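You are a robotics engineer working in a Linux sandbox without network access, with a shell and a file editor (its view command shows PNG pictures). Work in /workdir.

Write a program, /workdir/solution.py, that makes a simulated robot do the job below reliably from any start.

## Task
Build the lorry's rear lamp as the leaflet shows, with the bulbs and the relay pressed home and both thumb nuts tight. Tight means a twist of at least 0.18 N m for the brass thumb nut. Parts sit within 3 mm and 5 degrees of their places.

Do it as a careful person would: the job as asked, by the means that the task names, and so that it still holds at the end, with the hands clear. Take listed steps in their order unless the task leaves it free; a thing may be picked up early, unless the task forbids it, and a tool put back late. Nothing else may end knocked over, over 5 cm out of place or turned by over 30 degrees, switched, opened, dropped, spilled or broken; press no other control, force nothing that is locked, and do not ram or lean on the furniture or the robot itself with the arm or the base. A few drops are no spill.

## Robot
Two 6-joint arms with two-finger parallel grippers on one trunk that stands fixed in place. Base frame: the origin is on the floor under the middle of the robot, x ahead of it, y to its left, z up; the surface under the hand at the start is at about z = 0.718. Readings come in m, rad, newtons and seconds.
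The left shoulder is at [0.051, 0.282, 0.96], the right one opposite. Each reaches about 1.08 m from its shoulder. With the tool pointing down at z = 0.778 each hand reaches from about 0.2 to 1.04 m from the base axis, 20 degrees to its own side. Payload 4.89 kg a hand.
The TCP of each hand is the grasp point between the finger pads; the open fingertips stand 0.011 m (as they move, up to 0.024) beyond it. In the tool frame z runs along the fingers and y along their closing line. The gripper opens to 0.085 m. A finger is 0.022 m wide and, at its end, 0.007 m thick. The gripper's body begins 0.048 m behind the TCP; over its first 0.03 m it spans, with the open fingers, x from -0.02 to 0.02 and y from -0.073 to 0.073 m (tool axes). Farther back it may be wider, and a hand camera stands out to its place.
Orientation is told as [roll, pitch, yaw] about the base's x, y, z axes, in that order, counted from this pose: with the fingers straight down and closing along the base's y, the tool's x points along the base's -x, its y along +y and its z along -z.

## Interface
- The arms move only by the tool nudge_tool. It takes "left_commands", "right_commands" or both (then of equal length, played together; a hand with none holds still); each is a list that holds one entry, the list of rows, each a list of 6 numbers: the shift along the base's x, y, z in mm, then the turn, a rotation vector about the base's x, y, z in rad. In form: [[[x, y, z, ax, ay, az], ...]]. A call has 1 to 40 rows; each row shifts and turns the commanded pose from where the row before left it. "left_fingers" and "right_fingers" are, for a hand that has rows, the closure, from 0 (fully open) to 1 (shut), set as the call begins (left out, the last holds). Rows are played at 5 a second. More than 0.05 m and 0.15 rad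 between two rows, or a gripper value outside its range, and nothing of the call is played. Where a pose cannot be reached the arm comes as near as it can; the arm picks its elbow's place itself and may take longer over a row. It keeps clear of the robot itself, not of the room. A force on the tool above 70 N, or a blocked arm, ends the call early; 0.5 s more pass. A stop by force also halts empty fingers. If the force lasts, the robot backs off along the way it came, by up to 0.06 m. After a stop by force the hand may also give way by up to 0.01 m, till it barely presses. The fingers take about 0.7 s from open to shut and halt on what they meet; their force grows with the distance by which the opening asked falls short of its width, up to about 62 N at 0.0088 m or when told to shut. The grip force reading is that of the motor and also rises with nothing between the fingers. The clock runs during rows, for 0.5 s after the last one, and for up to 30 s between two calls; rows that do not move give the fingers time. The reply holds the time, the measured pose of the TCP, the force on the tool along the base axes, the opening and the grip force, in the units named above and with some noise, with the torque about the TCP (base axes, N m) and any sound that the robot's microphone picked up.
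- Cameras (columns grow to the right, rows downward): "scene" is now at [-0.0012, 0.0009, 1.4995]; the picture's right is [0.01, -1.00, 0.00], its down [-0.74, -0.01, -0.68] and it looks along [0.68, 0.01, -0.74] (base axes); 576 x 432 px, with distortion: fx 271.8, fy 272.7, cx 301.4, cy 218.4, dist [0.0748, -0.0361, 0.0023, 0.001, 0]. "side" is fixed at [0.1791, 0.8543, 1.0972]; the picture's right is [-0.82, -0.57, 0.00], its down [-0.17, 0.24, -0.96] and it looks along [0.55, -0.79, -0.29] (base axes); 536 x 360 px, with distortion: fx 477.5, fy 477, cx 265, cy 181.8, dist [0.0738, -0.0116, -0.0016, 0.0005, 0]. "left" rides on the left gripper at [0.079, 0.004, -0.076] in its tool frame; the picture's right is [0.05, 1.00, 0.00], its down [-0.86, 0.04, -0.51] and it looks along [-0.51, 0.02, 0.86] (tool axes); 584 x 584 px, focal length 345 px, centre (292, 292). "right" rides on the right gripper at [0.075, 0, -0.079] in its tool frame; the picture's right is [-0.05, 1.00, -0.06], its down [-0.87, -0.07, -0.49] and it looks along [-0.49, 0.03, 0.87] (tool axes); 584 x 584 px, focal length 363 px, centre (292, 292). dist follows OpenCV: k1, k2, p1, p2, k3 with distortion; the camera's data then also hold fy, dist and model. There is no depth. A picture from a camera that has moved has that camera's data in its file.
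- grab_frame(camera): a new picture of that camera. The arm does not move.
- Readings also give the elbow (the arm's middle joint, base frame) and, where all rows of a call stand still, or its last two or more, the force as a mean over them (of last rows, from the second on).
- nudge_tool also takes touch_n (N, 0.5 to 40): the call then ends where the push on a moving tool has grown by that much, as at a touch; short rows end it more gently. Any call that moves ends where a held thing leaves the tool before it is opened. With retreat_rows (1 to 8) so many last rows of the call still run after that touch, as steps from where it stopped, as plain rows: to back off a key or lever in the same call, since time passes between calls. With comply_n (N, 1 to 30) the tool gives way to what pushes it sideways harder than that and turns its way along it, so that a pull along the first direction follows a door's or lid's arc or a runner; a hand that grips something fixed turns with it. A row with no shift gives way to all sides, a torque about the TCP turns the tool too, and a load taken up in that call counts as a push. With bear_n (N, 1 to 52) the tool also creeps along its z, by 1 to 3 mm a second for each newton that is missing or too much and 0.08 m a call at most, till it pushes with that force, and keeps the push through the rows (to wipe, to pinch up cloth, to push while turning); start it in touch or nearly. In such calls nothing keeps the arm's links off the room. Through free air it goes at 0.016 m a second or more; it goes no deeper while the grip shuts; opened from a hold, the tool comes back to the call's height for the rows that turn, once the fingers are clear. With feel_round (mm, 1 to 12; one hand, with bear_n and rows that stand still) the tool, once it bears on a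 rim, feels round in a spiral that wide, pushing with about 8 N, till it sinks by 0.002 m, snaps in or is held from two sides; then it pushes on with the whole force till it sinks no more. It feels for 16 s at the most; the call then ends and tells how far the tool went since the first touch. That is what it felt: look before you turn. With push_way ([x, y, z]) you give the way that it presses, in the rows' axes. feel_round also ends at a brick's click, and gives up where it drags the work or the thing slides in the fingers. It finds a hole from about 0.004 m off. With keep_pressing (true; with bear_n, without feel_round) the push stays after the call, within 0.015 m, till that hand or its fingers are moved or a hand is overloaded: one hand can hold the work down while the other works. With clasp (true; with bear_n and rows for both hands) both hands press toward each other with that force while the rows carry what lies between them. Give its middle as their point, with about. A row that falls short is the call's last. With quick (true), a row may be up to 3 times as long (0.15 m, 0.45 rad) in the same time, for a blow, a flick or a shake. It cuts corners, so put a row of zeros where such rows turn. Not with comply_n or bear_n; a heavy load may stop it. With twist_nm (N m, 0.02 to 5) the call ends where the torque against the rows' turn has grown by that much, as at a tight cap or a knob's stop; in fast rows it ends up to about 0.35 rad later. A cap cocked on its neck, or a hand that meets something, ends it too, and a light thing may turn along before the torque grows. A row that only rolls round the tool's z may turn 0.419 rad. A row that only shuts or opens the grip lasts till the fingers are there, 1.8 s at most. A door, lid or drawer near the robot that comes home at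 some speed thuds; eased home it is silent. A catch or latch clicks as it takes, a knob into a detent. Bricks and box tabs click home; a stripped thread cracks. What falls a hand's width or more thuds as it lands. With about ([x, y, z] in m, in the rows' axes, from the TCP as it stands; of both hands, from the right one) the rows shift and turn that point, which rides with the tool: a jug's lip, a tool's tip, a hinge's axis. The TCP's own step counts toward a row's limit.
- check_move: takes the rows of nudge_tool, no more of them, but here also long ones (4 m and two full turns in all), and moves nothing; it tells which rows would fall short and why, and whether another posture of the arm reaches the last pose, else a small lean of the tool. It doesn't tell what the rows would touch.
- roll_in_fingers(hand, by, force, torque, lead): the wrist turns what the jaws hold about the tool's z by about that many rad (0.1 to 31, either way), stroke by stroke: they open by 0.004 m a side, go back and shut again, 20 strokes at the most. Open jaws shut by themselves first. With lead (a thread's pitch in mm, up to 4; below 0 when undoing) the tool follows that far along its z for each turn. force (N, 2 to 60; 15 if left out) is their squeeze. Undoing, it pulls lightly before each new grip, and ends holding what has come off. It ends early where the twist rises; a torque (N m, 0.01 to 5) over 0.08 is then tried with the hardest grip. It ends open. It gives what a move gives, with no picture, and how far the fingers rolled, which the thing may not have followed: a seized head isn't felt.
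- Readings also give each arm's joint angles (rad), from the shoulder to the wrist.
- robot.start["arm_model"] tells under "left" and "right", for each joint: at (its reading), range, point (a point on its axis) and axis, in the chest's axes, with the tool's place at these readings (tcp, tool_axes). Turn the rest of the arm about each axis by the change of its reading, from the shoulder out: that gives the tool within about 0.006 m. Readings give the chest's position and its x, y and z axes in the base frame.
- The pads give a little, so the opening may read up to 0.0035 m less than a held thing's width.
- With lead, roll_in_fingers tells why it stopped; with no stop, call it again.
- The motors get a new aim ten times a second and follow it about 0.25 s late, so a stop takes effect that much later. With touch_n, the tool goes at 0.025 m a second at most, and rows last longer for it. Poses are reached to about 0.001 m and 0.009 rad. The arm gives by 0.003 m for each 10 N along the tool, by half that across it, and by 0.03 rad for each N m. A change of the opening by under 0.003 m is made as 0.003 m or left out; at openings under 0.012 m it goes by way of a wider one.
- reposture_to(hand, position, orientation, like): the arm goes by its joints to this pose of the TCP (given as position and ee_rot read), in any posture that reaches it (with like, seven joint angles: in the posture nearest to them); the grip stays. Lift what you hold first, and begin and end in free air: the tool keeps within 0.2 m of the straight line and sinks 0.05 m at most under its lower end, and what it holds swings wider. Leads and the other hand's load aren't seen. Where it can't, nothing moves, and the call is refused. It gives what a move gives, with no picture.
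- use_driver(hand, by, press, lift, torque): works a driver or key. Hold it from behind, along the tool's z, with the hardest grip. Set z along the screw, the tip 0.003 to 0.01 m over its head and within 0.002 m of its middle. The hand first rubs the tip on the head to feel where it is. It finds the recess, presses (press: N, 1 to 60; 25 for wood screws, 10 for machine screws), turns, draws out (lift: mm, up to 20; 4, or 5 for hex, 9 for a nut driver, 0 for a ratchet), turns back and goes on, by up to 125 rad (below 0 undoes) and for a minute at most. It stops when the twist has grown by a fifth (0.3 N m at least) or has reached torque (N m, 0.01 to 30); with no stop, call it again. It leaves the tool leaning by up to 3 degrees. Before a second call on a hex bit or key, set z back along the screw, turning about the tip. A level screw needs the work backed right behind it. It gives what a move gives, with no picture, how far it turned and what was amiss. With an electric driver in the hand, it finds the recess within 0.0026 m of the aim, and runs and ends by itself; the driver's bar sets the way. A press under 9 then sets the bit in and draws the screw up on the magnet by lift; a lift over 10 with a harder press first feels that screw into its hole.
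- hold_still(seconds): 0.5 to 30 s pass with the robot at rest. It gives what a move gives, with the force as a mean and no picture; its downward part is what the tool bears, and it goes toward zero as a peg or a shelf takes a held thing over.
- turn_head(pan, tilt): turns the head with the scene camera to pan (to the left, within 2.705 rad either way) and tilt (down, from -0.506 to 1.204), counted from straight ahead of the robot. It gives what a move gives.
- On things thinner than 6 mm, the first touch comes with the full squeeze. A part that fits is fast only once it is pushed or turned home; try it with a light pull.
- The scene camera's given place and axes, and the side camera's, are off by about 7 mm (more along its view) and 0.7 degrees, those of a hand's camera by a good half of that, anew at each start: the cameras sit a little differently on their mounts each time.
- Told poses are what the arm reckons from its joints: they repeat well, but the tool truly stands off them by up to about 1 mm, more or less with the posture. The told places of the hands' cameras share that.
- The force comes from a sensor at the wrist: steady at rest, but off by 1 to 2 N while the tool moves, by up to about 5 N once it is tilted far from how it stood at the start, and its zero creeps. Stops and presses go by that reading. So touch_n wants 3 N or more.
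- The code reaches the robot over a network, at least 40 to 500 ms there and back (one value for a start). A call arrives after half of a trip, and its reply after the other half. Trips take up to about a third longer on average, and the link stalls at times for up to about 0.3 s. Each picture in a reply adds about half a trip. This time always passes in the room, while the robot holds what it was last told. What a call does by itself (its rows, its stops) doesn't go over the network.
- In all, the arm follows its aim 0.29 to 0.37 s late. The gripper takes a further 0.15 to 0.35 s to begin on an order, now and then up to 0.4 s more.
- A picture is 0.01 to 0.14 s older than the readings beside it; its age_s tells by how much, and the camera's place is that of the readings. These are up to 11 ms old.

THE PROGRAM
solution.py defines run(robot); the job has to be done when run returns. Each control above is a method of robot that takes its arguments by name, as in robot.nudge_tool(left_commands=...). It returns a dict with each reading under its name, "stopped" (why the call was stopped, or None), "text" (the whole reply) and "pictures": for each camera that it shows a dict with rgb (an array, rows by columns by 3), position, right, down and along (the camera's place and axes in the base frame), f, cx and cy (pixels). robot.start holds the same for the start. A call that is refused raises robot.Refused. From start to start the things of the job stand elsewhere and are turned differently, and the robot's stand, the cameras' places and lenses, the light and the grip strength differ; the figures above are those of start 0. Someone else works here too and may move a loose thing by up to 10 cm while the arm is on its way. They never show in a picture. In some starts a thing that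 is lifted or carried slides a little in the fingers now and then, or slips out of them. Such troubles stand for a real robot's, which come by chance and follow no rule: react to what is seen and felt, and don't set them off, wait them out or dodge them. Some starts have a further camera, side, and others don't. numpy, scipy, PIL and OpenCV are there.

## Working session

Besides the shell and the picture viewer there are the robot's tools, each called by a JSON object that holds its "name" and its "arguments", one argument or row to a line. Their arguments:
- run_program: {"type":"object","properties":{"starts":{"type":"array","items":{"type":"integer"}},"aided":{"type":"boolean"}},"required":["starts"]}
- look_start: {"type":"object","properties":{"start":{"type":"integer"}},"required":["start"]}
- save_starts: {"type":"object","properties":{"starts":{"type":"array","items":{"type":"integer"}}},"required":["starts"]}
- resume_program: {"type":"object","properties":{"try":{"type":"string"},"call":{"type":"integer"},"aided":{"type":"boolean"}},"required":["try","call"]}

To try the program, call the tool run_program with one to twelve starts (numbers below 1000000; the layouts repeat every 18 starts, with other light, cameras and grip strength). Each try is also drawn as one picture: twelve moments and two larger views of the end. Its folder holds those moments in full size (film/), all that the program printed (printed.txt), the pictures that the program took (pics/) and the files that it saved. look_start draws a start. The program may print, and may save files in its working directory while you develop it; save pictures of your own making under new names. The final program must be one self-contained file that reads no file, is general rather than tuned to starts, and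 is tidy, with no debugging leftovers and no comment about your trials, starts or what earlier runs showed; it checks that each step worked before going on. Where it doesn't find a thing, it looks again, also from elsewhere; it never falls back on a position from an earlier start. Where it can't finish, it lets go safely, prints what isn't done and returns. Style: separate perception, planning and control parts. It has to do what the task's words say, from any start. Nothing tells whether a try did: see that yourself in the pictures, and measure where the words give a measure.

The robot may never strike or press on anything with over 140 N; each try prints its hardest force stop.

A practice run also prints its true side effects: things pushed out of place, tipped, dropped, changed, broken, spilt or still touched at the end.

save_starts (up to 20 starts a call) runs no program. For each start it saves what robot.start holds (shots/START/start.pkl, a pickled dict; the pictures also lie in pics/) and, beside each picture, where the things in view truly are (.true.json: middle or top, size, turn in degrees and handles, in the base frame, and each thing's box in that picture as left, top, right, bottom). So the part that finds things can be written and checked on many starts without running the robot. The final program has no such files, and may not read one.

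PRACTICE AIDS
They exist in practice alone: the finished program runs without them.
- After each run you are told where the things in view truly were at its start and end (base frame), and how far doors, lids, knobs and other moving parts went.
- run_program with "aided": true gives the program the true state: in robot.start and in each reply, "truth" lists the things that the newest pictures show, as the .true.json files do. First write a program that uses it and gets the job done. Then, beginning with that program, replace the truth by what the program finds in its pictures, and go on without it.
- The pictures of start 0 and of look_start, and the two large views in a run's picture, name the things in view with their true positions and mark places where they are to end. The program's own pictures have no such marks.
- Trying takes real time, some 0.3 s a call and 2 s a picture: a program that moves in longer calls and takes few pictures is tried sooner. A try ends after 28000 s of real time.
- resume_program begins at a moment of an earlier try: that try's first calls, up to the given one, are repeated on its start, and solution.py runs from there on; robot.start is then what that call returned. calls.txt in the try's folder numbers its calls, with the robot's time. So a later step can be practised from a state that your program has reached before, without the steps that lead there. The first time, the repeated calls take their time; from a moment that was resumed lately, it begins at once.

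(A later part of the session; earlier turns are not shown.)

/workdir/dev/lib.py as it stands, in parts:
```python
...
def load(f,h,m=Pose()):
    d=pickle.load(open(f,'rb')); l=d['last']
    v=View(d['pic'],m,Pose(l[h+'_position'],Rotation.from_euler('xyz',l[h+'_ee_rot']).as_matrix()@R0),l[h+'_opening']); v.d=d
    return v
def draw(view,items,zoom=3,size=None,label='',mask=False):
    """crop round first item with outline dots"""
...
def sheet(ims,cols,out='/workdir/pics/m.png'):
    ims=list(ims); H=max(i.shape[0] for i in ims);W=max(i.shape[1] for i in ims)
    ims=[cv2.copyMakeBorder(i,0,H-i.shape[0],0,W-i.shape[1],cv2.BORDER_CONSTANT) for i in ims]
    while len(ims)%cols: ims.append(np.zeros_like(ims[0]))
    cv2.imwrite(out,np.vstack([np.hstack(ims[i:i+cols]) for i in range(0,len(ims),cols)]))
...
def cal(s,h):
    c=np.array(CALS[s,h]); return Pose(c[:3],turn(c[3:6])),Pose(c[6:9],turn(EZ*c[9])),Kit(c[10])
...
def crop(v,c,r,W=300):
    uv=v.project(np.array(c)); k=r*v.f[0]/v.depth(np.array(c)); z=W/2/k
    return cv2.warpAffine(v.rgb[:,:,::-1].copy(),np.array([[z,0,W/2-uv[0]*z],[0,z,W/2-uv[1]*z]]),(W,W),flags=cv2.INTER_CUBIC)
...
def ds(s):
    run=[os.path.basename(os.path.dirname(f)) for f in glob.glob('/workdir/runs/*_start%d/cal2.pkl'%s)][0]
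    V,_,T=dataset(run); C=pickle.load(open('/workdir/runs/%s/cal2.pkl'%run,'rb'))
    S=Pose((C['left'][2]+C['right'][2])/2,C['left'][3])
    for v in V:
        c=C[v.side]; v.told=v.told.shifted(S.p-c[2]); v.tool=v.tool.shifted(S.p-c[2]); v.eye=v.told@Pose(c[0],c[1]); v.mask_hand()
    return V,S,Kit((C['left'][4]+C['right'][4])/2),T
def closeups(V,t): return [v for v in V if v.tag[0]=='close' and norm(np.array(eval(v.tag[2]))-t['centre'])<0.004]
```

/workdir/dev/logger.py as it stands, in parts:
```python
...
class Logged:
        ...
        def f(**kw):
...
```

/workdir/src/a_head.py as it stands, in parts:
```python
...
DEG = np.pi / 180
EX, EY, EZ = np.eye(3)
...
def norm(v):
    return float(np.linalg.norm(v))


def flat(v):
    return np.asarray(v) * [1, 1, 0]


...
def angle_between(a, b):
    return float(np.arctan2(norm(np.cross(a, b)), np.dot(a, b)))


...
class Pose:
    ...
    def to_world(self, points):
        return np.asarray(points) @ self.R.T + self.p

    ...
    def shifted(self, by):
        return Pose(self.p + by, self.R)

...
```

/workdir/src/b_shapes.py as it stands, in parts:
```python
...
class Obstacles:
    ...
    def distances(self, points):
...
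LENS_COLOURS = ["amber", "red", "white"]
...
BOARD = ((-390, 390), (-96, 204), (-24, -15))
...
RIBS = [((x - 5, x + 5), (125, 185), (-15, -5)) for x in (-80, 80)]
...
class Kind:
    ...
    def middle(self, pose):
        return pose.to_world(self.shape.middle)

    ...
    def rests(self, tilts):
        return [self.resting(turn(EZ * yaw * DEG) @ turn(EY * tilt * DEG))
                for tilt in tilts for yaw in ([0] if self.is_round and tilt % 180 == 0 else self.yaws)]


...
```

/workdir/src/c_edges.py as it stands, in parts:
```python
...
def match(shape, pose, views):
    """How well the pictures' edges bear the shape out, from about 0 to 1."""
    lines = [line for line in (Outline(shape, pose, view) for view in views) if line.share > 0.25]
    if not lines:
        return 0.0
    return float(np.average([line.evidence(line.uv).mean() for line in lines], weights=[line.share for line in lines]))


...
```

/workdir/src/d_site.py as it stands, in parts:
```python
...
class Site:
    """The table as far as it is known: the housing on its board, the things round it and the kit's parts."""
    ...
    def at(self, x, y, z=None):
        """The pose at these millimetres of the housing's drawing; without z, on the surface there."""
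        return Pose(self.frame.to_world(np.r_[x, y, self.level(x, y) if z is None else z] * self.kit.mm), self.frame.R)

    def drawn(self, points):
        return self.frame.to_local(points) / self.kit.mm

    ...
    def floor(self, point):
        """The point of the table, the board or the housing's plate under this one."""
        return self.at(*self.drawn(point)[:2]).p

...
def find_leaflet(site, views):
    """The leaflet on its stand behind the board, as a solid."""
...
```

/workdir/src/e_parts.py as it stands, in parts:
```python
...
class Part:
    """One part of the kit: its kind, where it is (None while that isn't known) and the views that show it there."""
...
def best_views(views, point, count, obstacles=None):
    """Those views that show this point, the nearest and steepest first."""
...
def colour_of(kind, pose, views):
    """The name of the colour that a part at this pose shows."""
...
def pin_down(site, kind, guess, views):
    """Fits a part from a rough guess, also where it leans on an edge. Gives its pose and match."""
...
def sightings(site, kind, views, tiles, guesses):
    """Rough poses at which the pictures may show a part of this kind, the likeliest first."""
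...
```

```bash
cd /workdir && cat >> src/e_parts.py <<'EOF'


def find_parts(site, parts, views, tiles, tilts):
    """Searches the tiles for these parts, all of one kind, and notes where they are."""
    kind, obstacles, spots, fits = parts[0].kind, site.obstacles(), [], []
    raised = EZ * (RIBS[0][2][1] - BOARD[2][1]) * site.kit.mm * (kind is site.kit.bezel)
    for _, guess in sightings(site, kind, views, tiles, [rest.shifted(raised) for rest in kind.rests(tilts)]):
        spot = kind.middle(guess)
        if obstacles.distances(spot[None])[0] < 0 or any(norm(flat(spot - other)) < 0.012 for other in spots):
            continue
        shown = best_views(views, spot, 4, obstacles)
        if shown and any(part.colour in (None, colour_of(kind, guess, shown)) for part in parts):
            spots.append(spot)
            fits.append((*pin_down(site, kind, guess, shown), shown))
            if len(fits) > 2 * len(parts) + 2:
                break
    global FITS; FITS = fits
    for pose, score, shown in sorted(fits, key=lambda found: -found[1]):
        colour = colour_of(kind, pose, shown)
        part = next((part for part in parts if not part.pose and part.colour in (None, colour)), None)
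        if part and score > 0.25 and site.obstacles().distances(kind.middle(pose)[None])[0] > 0:
            part.pose, part.views = pose, shown
EOF
cat > dev/t8.py <<'EOF'
exec(open('/workdir/dev/lib.py').read())
import time
for s in map(int,sys.argv[1:]):
    V,S,kit,T=ds(s); site=Site(S,kit); vs=[v for v in V if v.tag[0]!='close']; t0=time.time()
    site.others=[find_leaflet(site,vs[::3])]
    tiles=[site.at(x,y).p for x in range(-495,500,90) for y in range(-300,420,90) if not (abs(x)<160 and y>250)]
    for kind,n,cols,mid in ((kit.bezel,'bezel',[None],5),(kit.lens,'lens',LENS_COLOURS,28),(kit.reflector,'reflector',[None]*3,13),(kit.relay,'relay',['blue'],9.5),(kit.nut,'nut',[None]*2,7.5),(kit.bulb,'bulb',[None]*3,23.5)):
        parts=[Part(kind,c) for c in cols]; site.parts+=parts
        find_parts(site,parts,vs,tiles if n!='bezel' else [site.at(0,155).p],kind.tilts[:1]); out=[]
        for P,sc,sh in sorted(FITS,key=lambda f:-f[1]):
            m=P.to_world([0,0,mid*kit.mm]); t=min([t for t in T],key=lambda t:norm(flat(m-t['centre']))); d=norm(m-t['centre'])
            tag=t['name'].split()[-1][:4] if d<0.03 else '(%d,%d)'%tuple(site.drawn(m)[:2]); took='+' if any(p.pose is P for p in parts) else ''
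            if n in t['name'] and d<0.02: out.append('%s[%.2f v%d e%.1f t%d/%d]'%(took,sc,len(sh),d*1000,round(angle_between(P.z,EZ)/DEG),t['tilt']))
            elif len(out)<len(parts)+2: out.append('%s%s %.2f v%d'%(took,tag,sc,len(sh)))
        print(s,n,' '.join(out))
    print(round(time.time()-t0,1))
EOF
python3 dev/t8.py 1 2 3 & python3 dev/t8.py 4 5 6 > /tmp/o; wait; cat /tmp/o
```

```text
1 bezel +[0.54 v4 e0.6 t0/0] (54,210) 0.21 v4 (39,109) 0.12 v4
1 lens +[0.62 v4 e1.1 t8/9] +[0.58 v4 e0.5 t0/0] +[0.50 v4 e0.6 t0/0] (-93,158) 0.23 v4 (-92,146) 0.18 v4
1 reflector +[0.37 v4 e0.5 t0/0] +[0.34 v4 e1.1 t0/0] +[0.33 v1 e8.4 t4/0] rela 0.19 v4 (-367,-70) 0.17 v2
1 relay +[0.52 v4 e6.9 t90/90]
1 nut +[0.68 v3 e0.8 t0/0] +[0.64 v3 e0.6 t0/0] bulb 0.28 v4 bulb 0.20 v4
4 bezel +[0.61 v4 e0.8 t0/0] (56,129) 0.29 v4 (53,177) 0.25 v4
4 lens +[0.71 v4 e0.5 t0/0] +[0.68 v3 e0.6 t13/13] +[0.68 v4 e0.4 t0/0] (58,138) 0.24 v4 (50,116) 0.15 v4
4 reflector +[0.49 v1 e0.6 t0/0] +[0.36 v4 e0.9 t0/0] +[0.33 v4 e0.9 t16/15] (-364,-73) 0.19 v2 (113,146) 0.18 v4
4 relay +[0.42 v4 e3.7 t77/90]
4 nut +[0.66 v4 e0.7 t0/0] +[0.64 v4 e0.7 t0/0] bulb 0.37 v4 bulb 0.37 v4Traceback (most recent call last):
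  File "/workdir/dev/t8.py", line 9, in <module>
    find_parts(site,parts,vs,tiles if n!='bezel' else [site.at(0,155).p],kind.tilts[:1]); out=[]
    ~~~~~~~~~~^^^^^^^^^^^^^^^^^^^^^^^^^^^^^^^^^^^^^^^^^^^^^^^^^^^^^^^^^^^^^^^^^^^^^^^^^^
  File "/workdir/src/e_parts.py", line 134, in find_parts
    fits.append((*pin_down(site, kind, guess, shown), shown))
                  ~~~~~~~~^^^^^^^^^^^^^^^^^^^^^^^^^^
  File "/workdir/src/e_parts.py", line 106, in pin_down
    return refine(site, kind, pose, views)
  File "/workdir/src/e_parts.py", line 80, in refine
    pose, score = fit_part(kit, kind, pose, views, 0.005 * np.eye(3), [0.15 * axis for axis in tumbling(kind, pose)])
                  ~~~~~~~~^^^^^^^^^^^^^^^^^^^^^^^^^^^^^^^^^^^^^^^^^^^^^^^^^^^^^^^^^^^^^^^^^^^^^^^^^^^^^^^^^^^^^^^^^^^
  File "/workdir/src/e_parts.py", line 73, in fit_part
    pose, _ = fit(kit.globe, along_stripes(kit, pose, views, turns), views, freedoms(shifts), (2.0, 1.3, 1.0))
                             ~~~~~~~~~~~~~^^^^^^^^^^^^^^^^^^^^^^^^^
  File "/workdir/src/e_parts.py", line 61, in along_stripes
    pose = start.turned(turn(turns @ state), start.to_world(kit.bulb.middle))
                                             ~~~~~~~~~~~~~~^^^^^^^^^^^^^^^^^
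  File "/workdir/src/a_head.py", line 84, in to_world
    return np.asarray(points) @ self.R.T + self.p
           ~~~~~~~~~~~~~~~~~~~^~~~~~~~~~
ValueError: matmul: Input operand 0 does not have enough dimensions (has 0, gufunc core with signature (n?,k),(k,m?)->(n?,m?) requires 1)
Traceback (most recent call last):
  File "/workdir/dev/t8.py", line 9, in <module>
    find_parts(site,parts,vs,tiles if n!='bezel' else [site.at(0,155).p],kind.tilts[:1]); out=[]
    ~~~~~~~~~~^^^^^^^^^^^^^^^^^^^^^^^^^^^^^^^^^^^^^^^^^^^^^^^^^^^^^^^^^^^^^^^^^^^^^^^^^^
  File "/workdir/src/e_parts.py", line 134, in find_parts
    fits.append((*pin_down(site, kind, guess, shown), shown))
                  ~~~~~~~~^^^^^^^^^^^^^^^^^^^^^^^^^^
  File "/workdir/src/e_parts.py", line 106, in pin_down
    return refine(site, kind, pose, views)
  File "/workdir/src/e_parts.py", line 80, in refine
    pose, score = fit_part(kit, kind, pose, views, 0.005 * np.eye(3), [0.15 * axis for axis in tumbling(kind, pose)])
                  ~~~~~~~~^^^^^^^^^^^^^^^^^^^^^^^^^^^^^^^^^^^^^^^^^^^^^^^^^^^^^^^^^^^^^^^^^^^^^^^^^^^^^^^^^^^^^^^^^^^
  File "/workdir/src/e_parts.py", line 73, in fit_part
    pose, _ = fit(kit.globe, along_stripes(kit, pose, views, turns), views, freedoms(shifts), (2.0, 1.3, 1.0))
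                             ~~~~~~~~~~~~~^^^^^^^^^^^^^^^^^^^^^^^^^
  File "/workdir/src/e_parts.py", line 61, in along_stripes
    pose = start.turned(turn(turns @ state), start.to_world(kit.bulb.middle))
                                             ~~~~~~~~~~~~~~^^^^^^^^^^^^^^^^^
  File "/workdir/src/a_head.py", line 84, in to_world
    return np.asarray(points) @ self.R.T + self.p
           ~~~~~~~~~~~~~~~~~~~^~~~~~~~~~
ValueError: matmul: Input operand 0 does not have enough dimensions (has 0, gufunc core with signature (n?,k),(k,m?)->(n?,m?) requires 1)
```

```bash
cd /workdir && sed -i 's/start.to_world(kit.bulb.middle)/kit.bulb.middle(start)/' src/e_parts.py && cat > dev/t5.py <<'EOF'
exec(open('/workdir/dev/lib.py').read())
ims=[]
for s in range(1,7):
    V,S,kit,T=ds(s)
    for t in T:
        if 'relay' in t['name']:
            for v in closeups(V,t): ims.append(crop(v,t['centre'],0.036,250))
for n in ('rel0b','rel1','rel2','rel3'): ims.append(crop(load('runs/003_start0/%s.pkl'%n,'right',cal(0,'right')[0]),(0.957,-0.391,0.731),0.036,250))
sheet(ims,6)
EOF
python3 dev/t5.py; python3 dev/t8.py 1 2 3 & python3 dev/t8.py 4 5 6 > /tmp/o; wait; cat /tmp/o
```

```text
1 bezel +[0.54 v4 e0.6 t0/0] (54,210) 0.21 v4 (39,109) 0.12 v4
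1 lens +[0.62 v4 e1.1 t8/9] +[0.58 v4 e0.5 t0/0] +[0.50 v4 e0.6 t0/0] (-93,158) 0.23 v4 (-92,146) 0.18 v4
1 reflector +[0.37 v4 e0.5 t0/0] +[0.34 v4 e1.1 t0/0] +[0.33 v1 e8.4 t4/0] rela 0.19 v4 (-367,-70) 0.17 v2
1 relay +[0.52 v4 e6.9 t90/90]
1 nut +[0.68 v3 e0.8 t0/0] +[0.64 v3 e0.6 t0/0] bulb 0.28 v4 bulb 0.20 v4
1 bulb +[0.40 v4 e1.2 t80/80] +[0.26 v3 e1.5 t80/80] (-46,220) 0.23 v4 [0.22 v4 e1.3 t80/80] (19,215) 0.22 v4
16.6
2 bezel +[0.55 v4 e0.7 t0/0] (51,203) 0.27 v4 (17,203) 0.23 v4
2 lens +[0.68 v3 e0.9 t0/0] +[0.67 v4 e1.1 t0/0] +[0.66 v3 e0.3 t9/9] (-88,159) 0.20 v4 (-95,164) 0.18 v4
2 reflector +[0.40 v4 e0.4 t0/0] +[0.35 v2 e0.5 t0/0] +[0.33 v4 e0.4 t0/0] nut 0.17 v4 (-39,226) 0.16 v4
2 relay +[0.47 v4 e8.1 t90/90]
2 nut +[0.69 v4 e0.9 t0/0] +[0.57 v4 e0.7 t0/0] bulb 0.38 v4 bulb 0.37 v4
2 bulb +[0.53 v4 e0.6 t80/80] +[0.44 v4 e1.7 t80/80] +[0.43 v4 e1.9 t80/80] (183,222) 0.23 v4 (107,217) 0.22 v4
16.6
3 bezel +[0.56 v4 e0.9 t0/0] (15,211) 0.25 v4 (52,203) 0.21 v4
3 lens +[0.68 v4 e1.0 t0/0] +[0.64 v3 e1.3 t0/0] +[0.61 v2 e1.0 t0/0] (52,125) 0.18 v4 beze 0.17 v4
3 reflector +[0.38 v3 e1.3 t0/0] +[0.36 v4 e2.4 t0/0] +[0.36 v3 e1.5 t0/0] (340,139) 0.20 v4 (-242,-30) 0.16 v4
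3 relay +[0.38 v4 e10.7 t87/90]
3 nut +[0.60 v4 e1.1 t0/0] +[0.57 v4 e1.3 t0/0] bulb 0.40 v4 bulb 0.35 v4
3 bulb +[0.52 v4 e0.8 t78/80] +(-545,-334) 0.43 v1 +[0.37 v4 e0.2 t100/99] (120,219) 0.30 v4 (-547,-59) 0.26 v2
16.5
4 bezel +[0.61 v4 e0.8 t0/0] (56,129) 0.29 v4 (53,177) 0.25 v4
4 lens +[0.71 v4 e0.5 t0/0] +[0.68 v3 e0.6 t13/13] +[0.68 v4 e0.4 t0/0] (58,138) 0.24 v4 (50,116) 0.15 v4
4 reflector +[0.49 v1 e0.6 t0/0] +[0.36 v4 e0.9 t0/0] +[0.33 v4 e0.9 t16/15] (-364,-73) 0.19 v2 (113,146) 0.18 v4
4 relay +[0.42 v4 e3.7 t77/90]
4 nut +[0.66 v4 e0.7 t0/0] +[0.64 v4 e0.7 t0/0] bulb 0.37 v4 bulb 0.37 v4
4 bulb +[0.55 v4 e0.6 t80/80] +[0.54 v4 e0.7 t80/80] +[0.45 v2 e1.3 t80/80] (-545,-258) 0.33 v1 (131,215) 0.26 v4
16.5
5 bezel +[0.53 v4 e0.8 t0/0] (-29,207) 0.21 v4 (6,115) 0.14 v4
5 lens +[0.66 v3 e0.7 t11/11] +[0.61 v3 e1.1 t0/0] +[0.54 v2 e1.0 t0/0] [0.35 v3 e5.3 t0/0] refl 0.22 v2
5 reflector +[0.45 v2 e1.0 t13/12] +[0.43 v3 e0.4 t0/0] +[0.40 v4 e0.5 t0/0] (336,140) 0.18 v3 bulb 0.17 v4
5 relay +[0.58 v4 e10.6 t90/90]
5 nut +[0.66 v4 e1.2 t0/0] +[0.61 v4 e1.0 t0/0] bulb 0.39 v4 bulb 0.36 v4
5 bulb +[0.60 v4 e0.9 t80/80] +[0.54 v4 e1.0 t79/80] +[0.43 v4 e0.6 t82/80] (-536,10) 0.30 v2 (-531,-233) 0.27 v1
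17.3
6 bezel +[0.57 v4 e1.2 t0/0] (1,209) 0.22 v4 (-40,192) 0.21 v4
6 lens +[0.65 v4 e0.6 t0/0] +[0.60 v4 e0.8 t0/0] +[0.55 v4 e0.9 t0/0] (80,172) 0.21 v4 (63,153) 0.20 v4
6 reflector +[0.40 v4 e0.8 t0/0] +[0.37 v4 e0.7 t0/0] +[0.34 v3 e0.7 t0/0] (-74,110) 0.29 v4 (364,-74) 0.18 v3
6 relay +[0.48 v4 e7.6 t85/90]
6 nut +[0.64 v4 e0.9 t0/0] +[0.60 v4 e1.2 t0/0] bulb 0.47 v2 bulb 0.36 v4
6 bulb +[0.52 v2 e1.0 t80/80] +[0.44 v4 e0.9 t80/81] +[0.38 v4 e1.8 t80/80] (-97,181) 0.27 v4 (-167,220) 0.24 v4
16.9
```

View /workdir/pics/m.png

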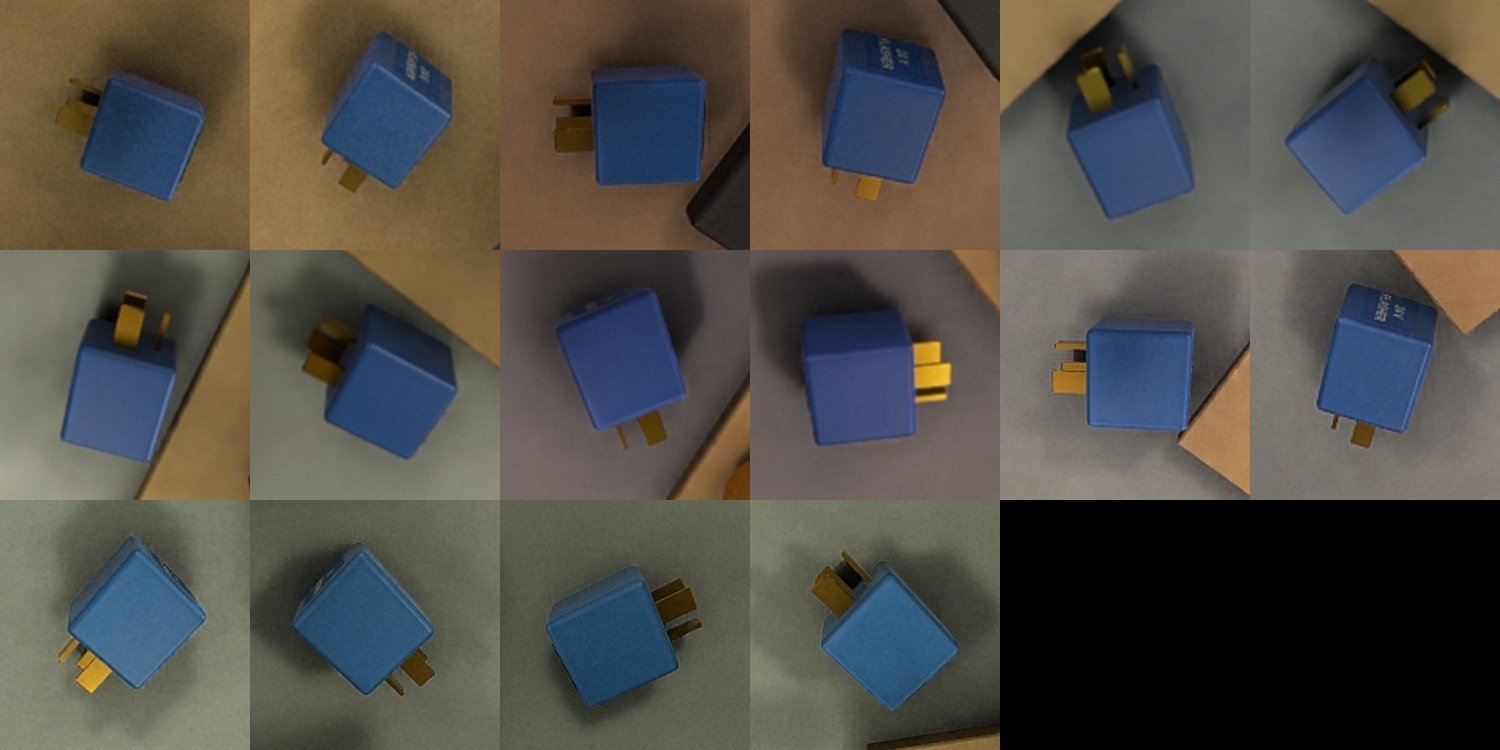

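```bash
cd /workdir && cat > dev/t5.py <<'EOF'
exec(open('/workdir/dev/lib.py').read())
ims=[]
for s,c in ((1,(0.727, 0.298, 0.73)),(1,(0.697, 0.302, 0.73)),(3,(0.918, 0.175, 0.728))):
    V,S,kit,T=ds(s); site=Site(S,kit); c=np.array(c); t=min(T,key=lambda t:norm(c-t['centre']))
    vs=best_views([v for v in V if v.tag[0]!='close'],c,4); cv=closeups(V,t)
    P,sc=max([pin_down(site,kit.bulb,r.shifted(site.floor(c)+flat(r.z)*0.01),cv) for r in kit.bulb.rests([80])[::2]],key=lambda f:f[1])
    for v in (vs+vs)[:4]+cv: ims.append(draw(v,[(kit.bulb.shape,P)],size=250,label='%s %.2f d%.2f'%(v.tag[0],match(kit.bulb.shape,P,[v]),norm(v.eye.p-c))))
sheet(ims,6)
EOF
python3 dev/t5.py
```

```text
(no output)
```

View /workdir/pics/m.png

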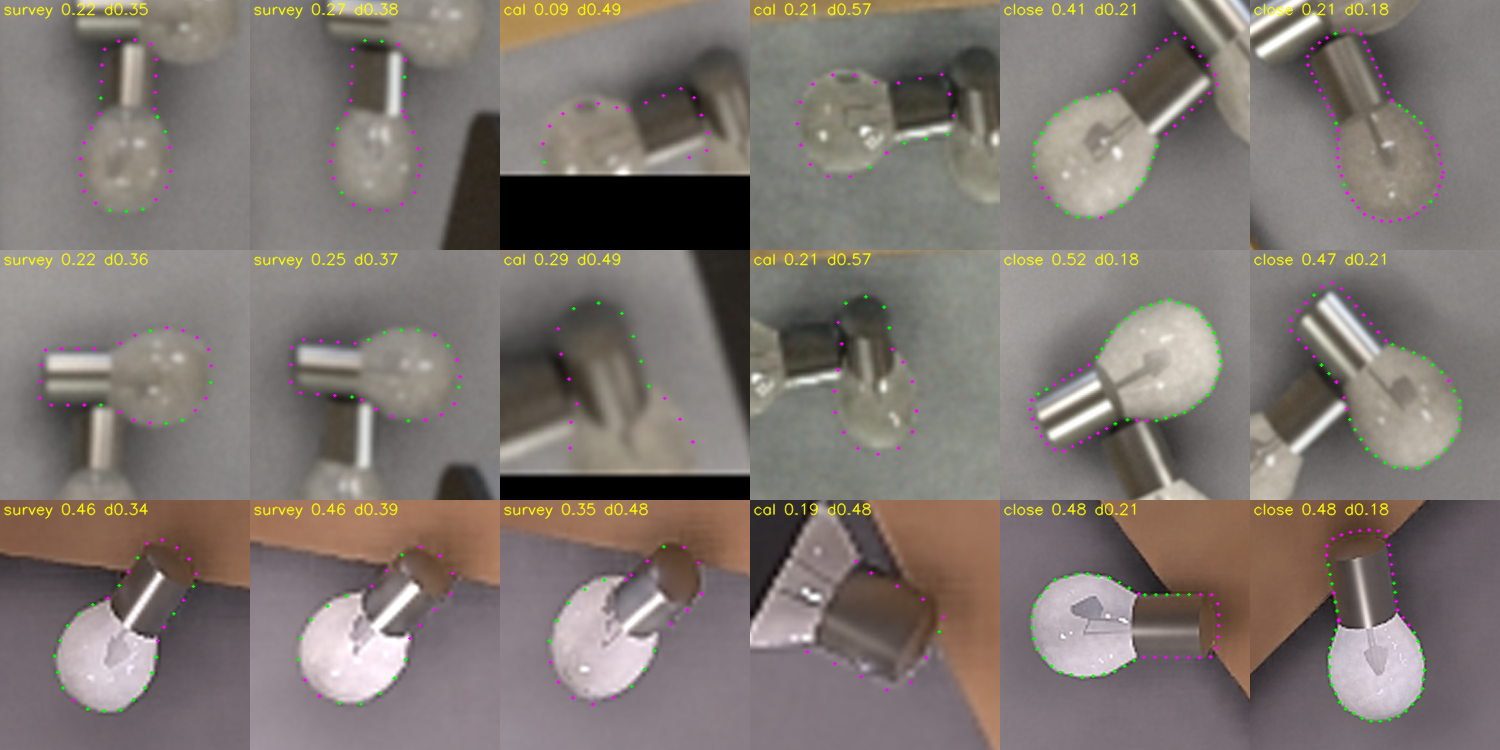

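```bash
cd /workdir && ls && ls src dev runs && wc -l src/* && cat src/a_head.py src/b_shapes.py
```

```text
__pycache__
dev
dump.py
pics
runs
shots
solution.py
src
start0
dev:
base.py
cal.pkl
cal0.py
cals.txt
e1.py
e2.py
e3.py
e4.py
e5.py
e6.py
e7.py
fake.py
lg.sh
lib.py
logger.py
m1.py
m2.py
m3.py
m4.py
mk.sh
mkcal.py
mkds.py
mont.py
sh.py
t1.py
t2.py
t3.py
t4.py
t5.py
t6.py
t7.py
t8.py
x.py

runs:
002_start10
003_start0
004_start0
004_start12
004_start7
004_start9
005_start0
006_start0
007_start0
008_start0
010_start1
010_start2
010_start3
010_start4
010_start5
010_start6

src:
a_head.py
b_shapes.py
c_edges.py
d_site.py
e_parts.py
g_reach.py
h_plans.py
k_control.py
   94 src/a_head.py
  229 src/b_shapes.py
  191 src/c_edges.py
  139 src/d_site.py
  142 src/e_parts.py
  106 src/g_reach.py
   18 src/h_plans.py
   77 src/k_control.py
  996 total
"""Builds the lorry's rear lamp: reflectors, bulbs, lenses, bezel, thumb nuts, relay.

The file has five parts: geometry and the kit's shapes, perception, planning, control and the job.
Lengths are metres; the kit's drawings are in millimetres and are scaled to the kit as it is seen.
"""
import functools
import itertools

import cv2
import numpy as np
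from scipy import ndimage, optimize
from scipy.spatial.transform import Rotation

MM = 0.001
DEG = np.pi / 180
EX, EY, EZ = np.eye(3)


# ======================================================================================
# Geometry
# ======================================================================================

def unit(v):
    return v / np.maximum(np.linalg.norm(v, axis=-1, keepdims=True), 1e-12)


def norm(v):
    return float(np.linalg.norm(v))


def flat(v):
    return np.asarray(v) * [1, 1, 0]


def heading(angle):
    return np.array([np.cos(angle), np.sin(angle), 0.0])


def bearing(v):
    return float(np.arctan2(v[1], v[0]))


def wrap(angle):
    return (angle + np.pi) % (2 * np.pi) - np.pi


def turn(rotvec):
    return cv2.Rodrigues(np.asarray(rotvec, float))[0]


def rotvec_of(matrix):
    return Rotation.from_matrix(matrix).as_rotvec()


def angle_between(a, b):
    return float(np.arctan2(norm(np.cross(a, b)), np.dot(a, b)))


def swing(a, b):
    """The smallest rotation that takes direction a to direction b."""
    axis = np.cross(a, b)
    if norm(axis) < 1e-9:
        axis = np.cross(a, EX if abs(a[0]) < 0.9 else EY)
    return turn(unit(axis) * angle_between(a, b))


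class Pose:
    """A place p and axes R (columns)."""

    def __init__(self, p=(0, 0, 0), R=np.eye(3)):
        self.p, self.R = np.array(p, float), np.array(R, float)

    x = property(lambda self: self.R[:, 0])
    y = property(lambda self: self.R[:, 1])
    z = property(lambda self: self.R[:, 2])

    def __matmul__(self, other):
        return Pose(self.p + self.R @ other.p, self.R @ other.R)

    def inverse(self):
        return Pose(-self.R.T @ self.p, self.R.T)

    def to_world(self, points):
        return np.asarray(points) @ self.R.T + self.p

    def to_local(self, points):
        return (np.asarray(points) - self.p) @ self.R

    def shifted(self, by):
        return Pose(self.p + by, self.R)

    def turned(self, R, about=None):
        about = self.p if about is None else about
        return Pose(about + R @ (self.p - about), R @ self.R)


# ======================================================================================
# The kit and the hand as shapes
# ======================================================================================

def ring(radius, z, x=0.0, y=0.0, count=48):
    a = np.linspace(0, 2 * np.pi, count + 1)
    return np.column_stack([x + radius * np.cos(a), y + radius * np.sin(a), np.full(count + 1, float(z))])


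def lathe(*profile):
    return np.vstack([ring(radius, z) for radius, z in profile])


def block(xs, ys, zs):
    return np.array(list(itertools.product(xs, ys, zs)), float)


def oblong(x, y, half_x, half_y, z):
    return np.array([(x + i * half_x, y + j * half_y, z) for i, j in ((-1, -1), (1, -1), (1, 1), (-1, 1), (-1, -1))])


def rounded_block(half_x, half_y, low, high, radius):
    ball = unit(block((-1, -0.4, 0, 0.4, 1), (-1, -0.4, 0, 0.4, 1), (-1, -0.4, 0, 0.4, 1)))
    core = np.array([half_x, half_y, (high - low) / 2]) - radius
    return np.vstack([corner * core + radius * ball[(ball * corner >= 0).all(1)]
                      for corner in block((-1, 1), (-1, 1), (-1, 1))]) + EZ * (low + high) / 2


def inside_hull(hull, uv, margin):
    """Which pixels lie deeper than the margin inside a convex polygon."""
    sides = unit(np.roll(hull, -1, 0) - hull)
    inward = np.column_stack([-sides[:, 1], sides[:, 0]])
    return (uv @ inward.T - (hull * inward).sum(1)).min(1) > margin


class Shape:
    """Convex solids, which give a silhouette, and marks: edge lines that show from the side they face."""

    def __init__(self, size, solids=(), marks=(), middle=(0, 0, 0)):
        self.solids = [np.asarray(solid, float) * size for solid in solids]
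        self.marks = [(np.asarray(line, float) * size, facing) for line, facing in marks]
        self.middle = np.array(middle, float) * size

    def edge_points(self, pose, view, spacing):
        """Points about `spacing` pixels apart on the edges, and the edges' directions, in the shape's axes."""
        eye = pose.to_local(view.eye.p)
        lines, hulls = [], []
        for solid in self.solids:
            uv = view.project(pose.to_world(solid))
            order = cv2.convexHull(uv.astype(np.float32), returnPoints=False)[:, 0]
            hulls.append(uv[order])
            lines.append(solid[np.r_[order, order[0]]])
        lines += [line for line, facing in self.marks if unit(eye - line.mean(0)) @ facing > 0.12]
        points, directions = [np.zeros((0, 3))], [np.zeros((0, 3))]
        for index, line in enumerate(lines):
            uv = view.project(pose.to_world(line))
            length = np.r_[0, np.cumsum(np.minimum(np.linalg.norm(np.diff(uv, axis=0), axis=1), 900) + 1e-9)]
            at = np.interp(np.arange(spacing / 2, length[-1], spacing), length, np.arange(len(line)))
            piece = np.minimum(at.astype(int), len(line) - 2)
            along = line[piece + 1] - line[piece]
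            here = line[piece] + along * (at - piece)[:, None]
            keep = np.full(len(here), True)
            if index < len(hulls) and len(hulls) > 1:
                pixels = view.project(pose.to_world(here))
                for hull in hulls[:index] + hulls[index + 1:]:
                    keep &= ~inside_hull(hull, pixels, 0.0)
            points.append(here[keep])
            directions.append(unit(along[keep]))
        return np.vstack(points), np.vstack(directions)


class Solid:
    """A box, or a cylinder along z, by the pose of its middle and its half sizes."""

    def __init__(self, pose, half, is_round=False):
        self.pose, self.half, self.is_round = pose, np.array(half, float), is_round

    @classmethod
    def box(cls, extents, size=1.0):
        return cls(Pose(np.mean(extents, 1) * size), np.ptp(extents, axis=1) * size / 2)

    @classmethod
    def cylinder(cls, radius, heights, size, at=(0, 0)):
        return cls(Pose(np.r_[at, np.mean(heights)] * size), np.r_[radius, radius, np.ptp(heights) / 2] * size, True)

    def placed(self, frame, margin=0.0):
        return Solid(frame @ self.pose, self.half + margin, self.is_round)

    def corners(self):
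        rim = ring(1, 0, count=12)[:-1] if self.is_round else block((-1, 1), (-1, 1), (0,))
        return self.pose.to_world(np.vstack([rim - EZ, rim + EZ]) * self.half)


class Obstacles:
    """Solids to keep clear of."""

    def __init__(self, solids):
        self.p, self.R = (np.array([getattr(solid.pose, key) for solid in solids]) for key in "pR")
        self.half = np.array([solid.half for solid in solids])
        self.is_round = np.array([solid.is_round for solid in solids])

    def distances(self, points):
        middle = points.mean(0)
        reach = np.linalg.norm(points - middle, axis=1).max()
        outside = np.abs(np.einsum("si,sij->sj", middle - self.p, self.R)) - self.half
        near = np.linalg.norm(np.maximum(outside, 0), axis=1) < reach + 0.05
        if not near.any():
            return np.full(len(points), 0.05)
        q, is_round = np.abs((points - self.p[near, None]) @ self.R[near]), self.is_round[near]
        q[is_round, :, 0], q[is_round, :, 1] = np.hypot(q[is_round, :, 0], q[is_round, :, 1]), 0
        q -= self.half[near, None]
        return (np.sqrt((np.maximum(q, 0) ** 2).sum(-1)) + np.minimum(q.max(-1), 0)).min(0)


def fingertip(opening):
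    """How far the fingertips stand beyond the TCP."""
    return np.sqrt(0.05715 ** 2 - (opening / 2 - 0.0056) ** 2) - 0.0332


def finger_sections(opening):
    """Cross-sections of one finger from its tip to the palm: z, half width, inner y, outer y in tool axes."""
    half, tip = opening / 2, fingertip(opening)
    drawn = MM * np.array([(0, 11, 0, 7.5), (-8, 11, 0, 11), (-37, 11, 0, 14), (-39, 19.5, 0, 16), (-46, 19.5, -2, 32)])
    return np.vstack([drawn + [tip, 0, half, half], (-0.085, 0.0195, 0.008, 0.052 + half / 2)])


def hand_pieces(opening, margin=0.0012):
    """Convex pieces that cover the fingers and the palm, in tool axes."""
    slices = [block((-x - margin, x + margin), (inner - margin, outer + margin), (z + margin,))
              for z, x, inner, outer in finger_sections(opening)]
    fingers = [np.vstack(pair) * [1, side, 1] for pair in zip(slices, slices[1:]) for side in (1, -1)]
    return fingers + [block((-0.022, 0.022), (-0.05, 0.05), (-0.085, -0.055))]


SOCKETS = [(-80, 24), (0, 24), (80, 24)]
LENS_COLOURS = ["amber", "red", "white"]
STUDS = [(-146.5, 24), (146.5, 24)]
RELAY_SOCKET = (40, -42)
RACK_HOLES = [(-250, -35), (-250, 24), (-250, 83)]
POCKET = (340, 140)
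TABLE = ((-1500, 1500), (-1500, 1500), (-100, -24))
BOARD = ((-390, 390), (-96, 204), (-24, -15))
RACK = ((-266.5, -233.5), (-52, 100), (-15, 1))
POCKET_BLOCK = ((320, 360), (120, 160), (-15, 0))
PLATE = ((-165, 165), (-66, 66), (-15, 0))
RIBS = [((x - 5, x + 5), (125, 185), (-15, -5)) for x in (-80, 80)]
RELAY_BLOCK = ((22, 58), (-60, -24), (0, 8))
SOCKET_TOP, STUD_TOP, RELAY_SEAT, BEZEL_SEAT, NUT_SEAT = 19, 27, 8, 4, 14
GLOBE, BULB_TOP, RELAY_TOP, BLADES = 34, 47, 30, 11


class Kind:
    """One kind of part. Its origin is the middle of its foot, and z is its axis.

    `body` lists the solids that it fills. `tilts` are the angles between its axis and the vertical at which it
    rests on a level surface, the usual one first, and `yaws` are those at which it then looks different.
    """

    def __init__(self, name, shape, body, tilts, yaws=range(0, 360, 30)):
        self.name, self.shape, self.body, self.tilts, self.yaws = name, shape, body, tilts, yaws
        self.is_round = all(solid.is_round for solid in body)
        self.points = np.vstack([solid.corners() for solid in body])
        self.radius = np.linalg.norm(self.points - shape.middle, axis=1).max()

    def middle(self, pose):
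        return pose.to_world(self.shape.middle)

    def resting(self, R, floor=np.zeros(3)):
        """The pose with these axes whose lowest point is on the floor and whose middle is over that point of it."""
        return Pose(floor - flat(R @ self.shape.middle) - EZ * (self.points @ R[2]).min(), R)

    def rests(self, tilts):
        return [self.resting(turn(EZ * yaw * DEG) @ turn(EY * tilt * DEG))
                for tilt in tilts for yaw in ([0] if self.is_round and tilt % 180 == 0 else self.yaws)]


class Kit:
    """The kit's shapes at one scale.

    The housing's origin is the middle of its plate's top, with x to the right and y away from the robot;
    the board, the bulb rack and the relay's pocket are fixed to it.
    """

    def __init__(self, scale):
        self.scale = scale
        self.mm = size = scale * MM

        def drums(*steps):
            return [Solid.cylinder(radius, heights, size) for radius, heights in steps]

        def faces(way, *rings):
            return [(ring(*circle), way * EZ) for circle in rings]

        self.housing = Shape(size, [rounded_block(165, 66, -15, 0.2, 2.4)],
                             faces(1, *[(8.25, SOCKET_TOP, *at) for at in SOCKETS])
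                             + [(oblong(*RELAY_SOCKET, 18, 18, RELAY_SEAT), EZ)])

        shape = Shape(size, [lathe((24.9, 0), (24.9, 24.6), (24.2, 25.8))],
                      faces(1, (23.4, 26)) + faces(0.135, (10.6, 1.5)) + faces(-1, (10.6, 0), (24.9, 0)), (0, 0, 20))
        self.reflector = Kind("reflector", shape, drums((25, (0, 26))), (0, 180, 90))

        shape = Shape(size, [lathe((31.5, 0), (31.5, 3.5)), lathe((27.5, 3.5), (27.5, 52.2), (21.5, 55.6))],
                      faces(0.2, (10, 56.2), (20, 56.2)) + faces(-1, (25.5, 0), (31.5, 0)), (0, 0, 40))
        self.lens = Kind("lens", shape, drums((31.5, (0, 4)), (27.5, (4, 56))), (0, 180, 94.5))

        shape = Shape(size, [lathe((13, 5), (13, 14.6))],
                      faces(1, (13, 14.6), (3, 14.8)) + faces(-1, (9, 0), (3, 0), (13, 5)), (0, 0, 10))
        self.nut = Kind("thumb nut", shape, drums((9, (0, 5)), (13, (5, 15))), (0, 180, 90))

        globe = lathe((7.6, 19), (11.6, 26.5), (13, GLOBE), (11.6, 41), (7.2, 45.7), (1, 47.3))
        self.globe = Shape(size, [globe], middle=(0, 0, GLOBE))
        shape = Shape(size, [globe, lathe((6.5, 0), (7.6, 1.2), (7.6, 19.5))], middle=(0, 0, GLOBE))
        self.bulb = Kind("bulb", shape, drums((7.6, (0, BULB_TOP)), (11, (26, 41)), (12.7, (32, 36))), (80,))

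        cube = rounded_block(14, 14, 0, RELAY_TOP, 2)
        blades = [((x - dx, x + dx), (y - dy, y + dy), (-BLADES, 0))
                  for x, y, dx, dy in ((-7.5, 2, 0.5, 3.15), (7.5, 2, 0.5, 3.15), (0, -7.5, 3.15, 0.5))]
        self.blades = Shape(size, [block(*blade) for blade in blades])
        body = [Solid.box(box, size) for box in [((-14, 14), (-14, 14), (0, RELAY_TOP))] + blades]
        self.relay = Kind("relay", Shape(size, [cube], middle=(0, 0, 15)), body, (90, 180, 0), range(0, 90, 18))

        tab = np.array([(114, -13.5, 10), (160, -13.5, 10), (160, 13.5, 10), (114, 13.5, 10)])
        marks = faces(1, *[(radius, 10, x) for x, _ in SOCKETS for radius in (28.8, 34.2)],
                      *[(4.4, 10, x) for x, _ in STUDS]) + [(tab, EZ), (tab * [-1, 1, 1], EZ)]
        body = [Solid.cylinder(36, (0, 10), size, (x, 0)) for x, _ in SOCKETS]
        body.append(Solid.box(((-160, 160), (-13.5, 13.5), (0, 10)), size))
        self.bezel = Kind("bezel", Shape(size, [], marks, (0, 0, 5)), body, (0,), range(0, 180, 4))
```

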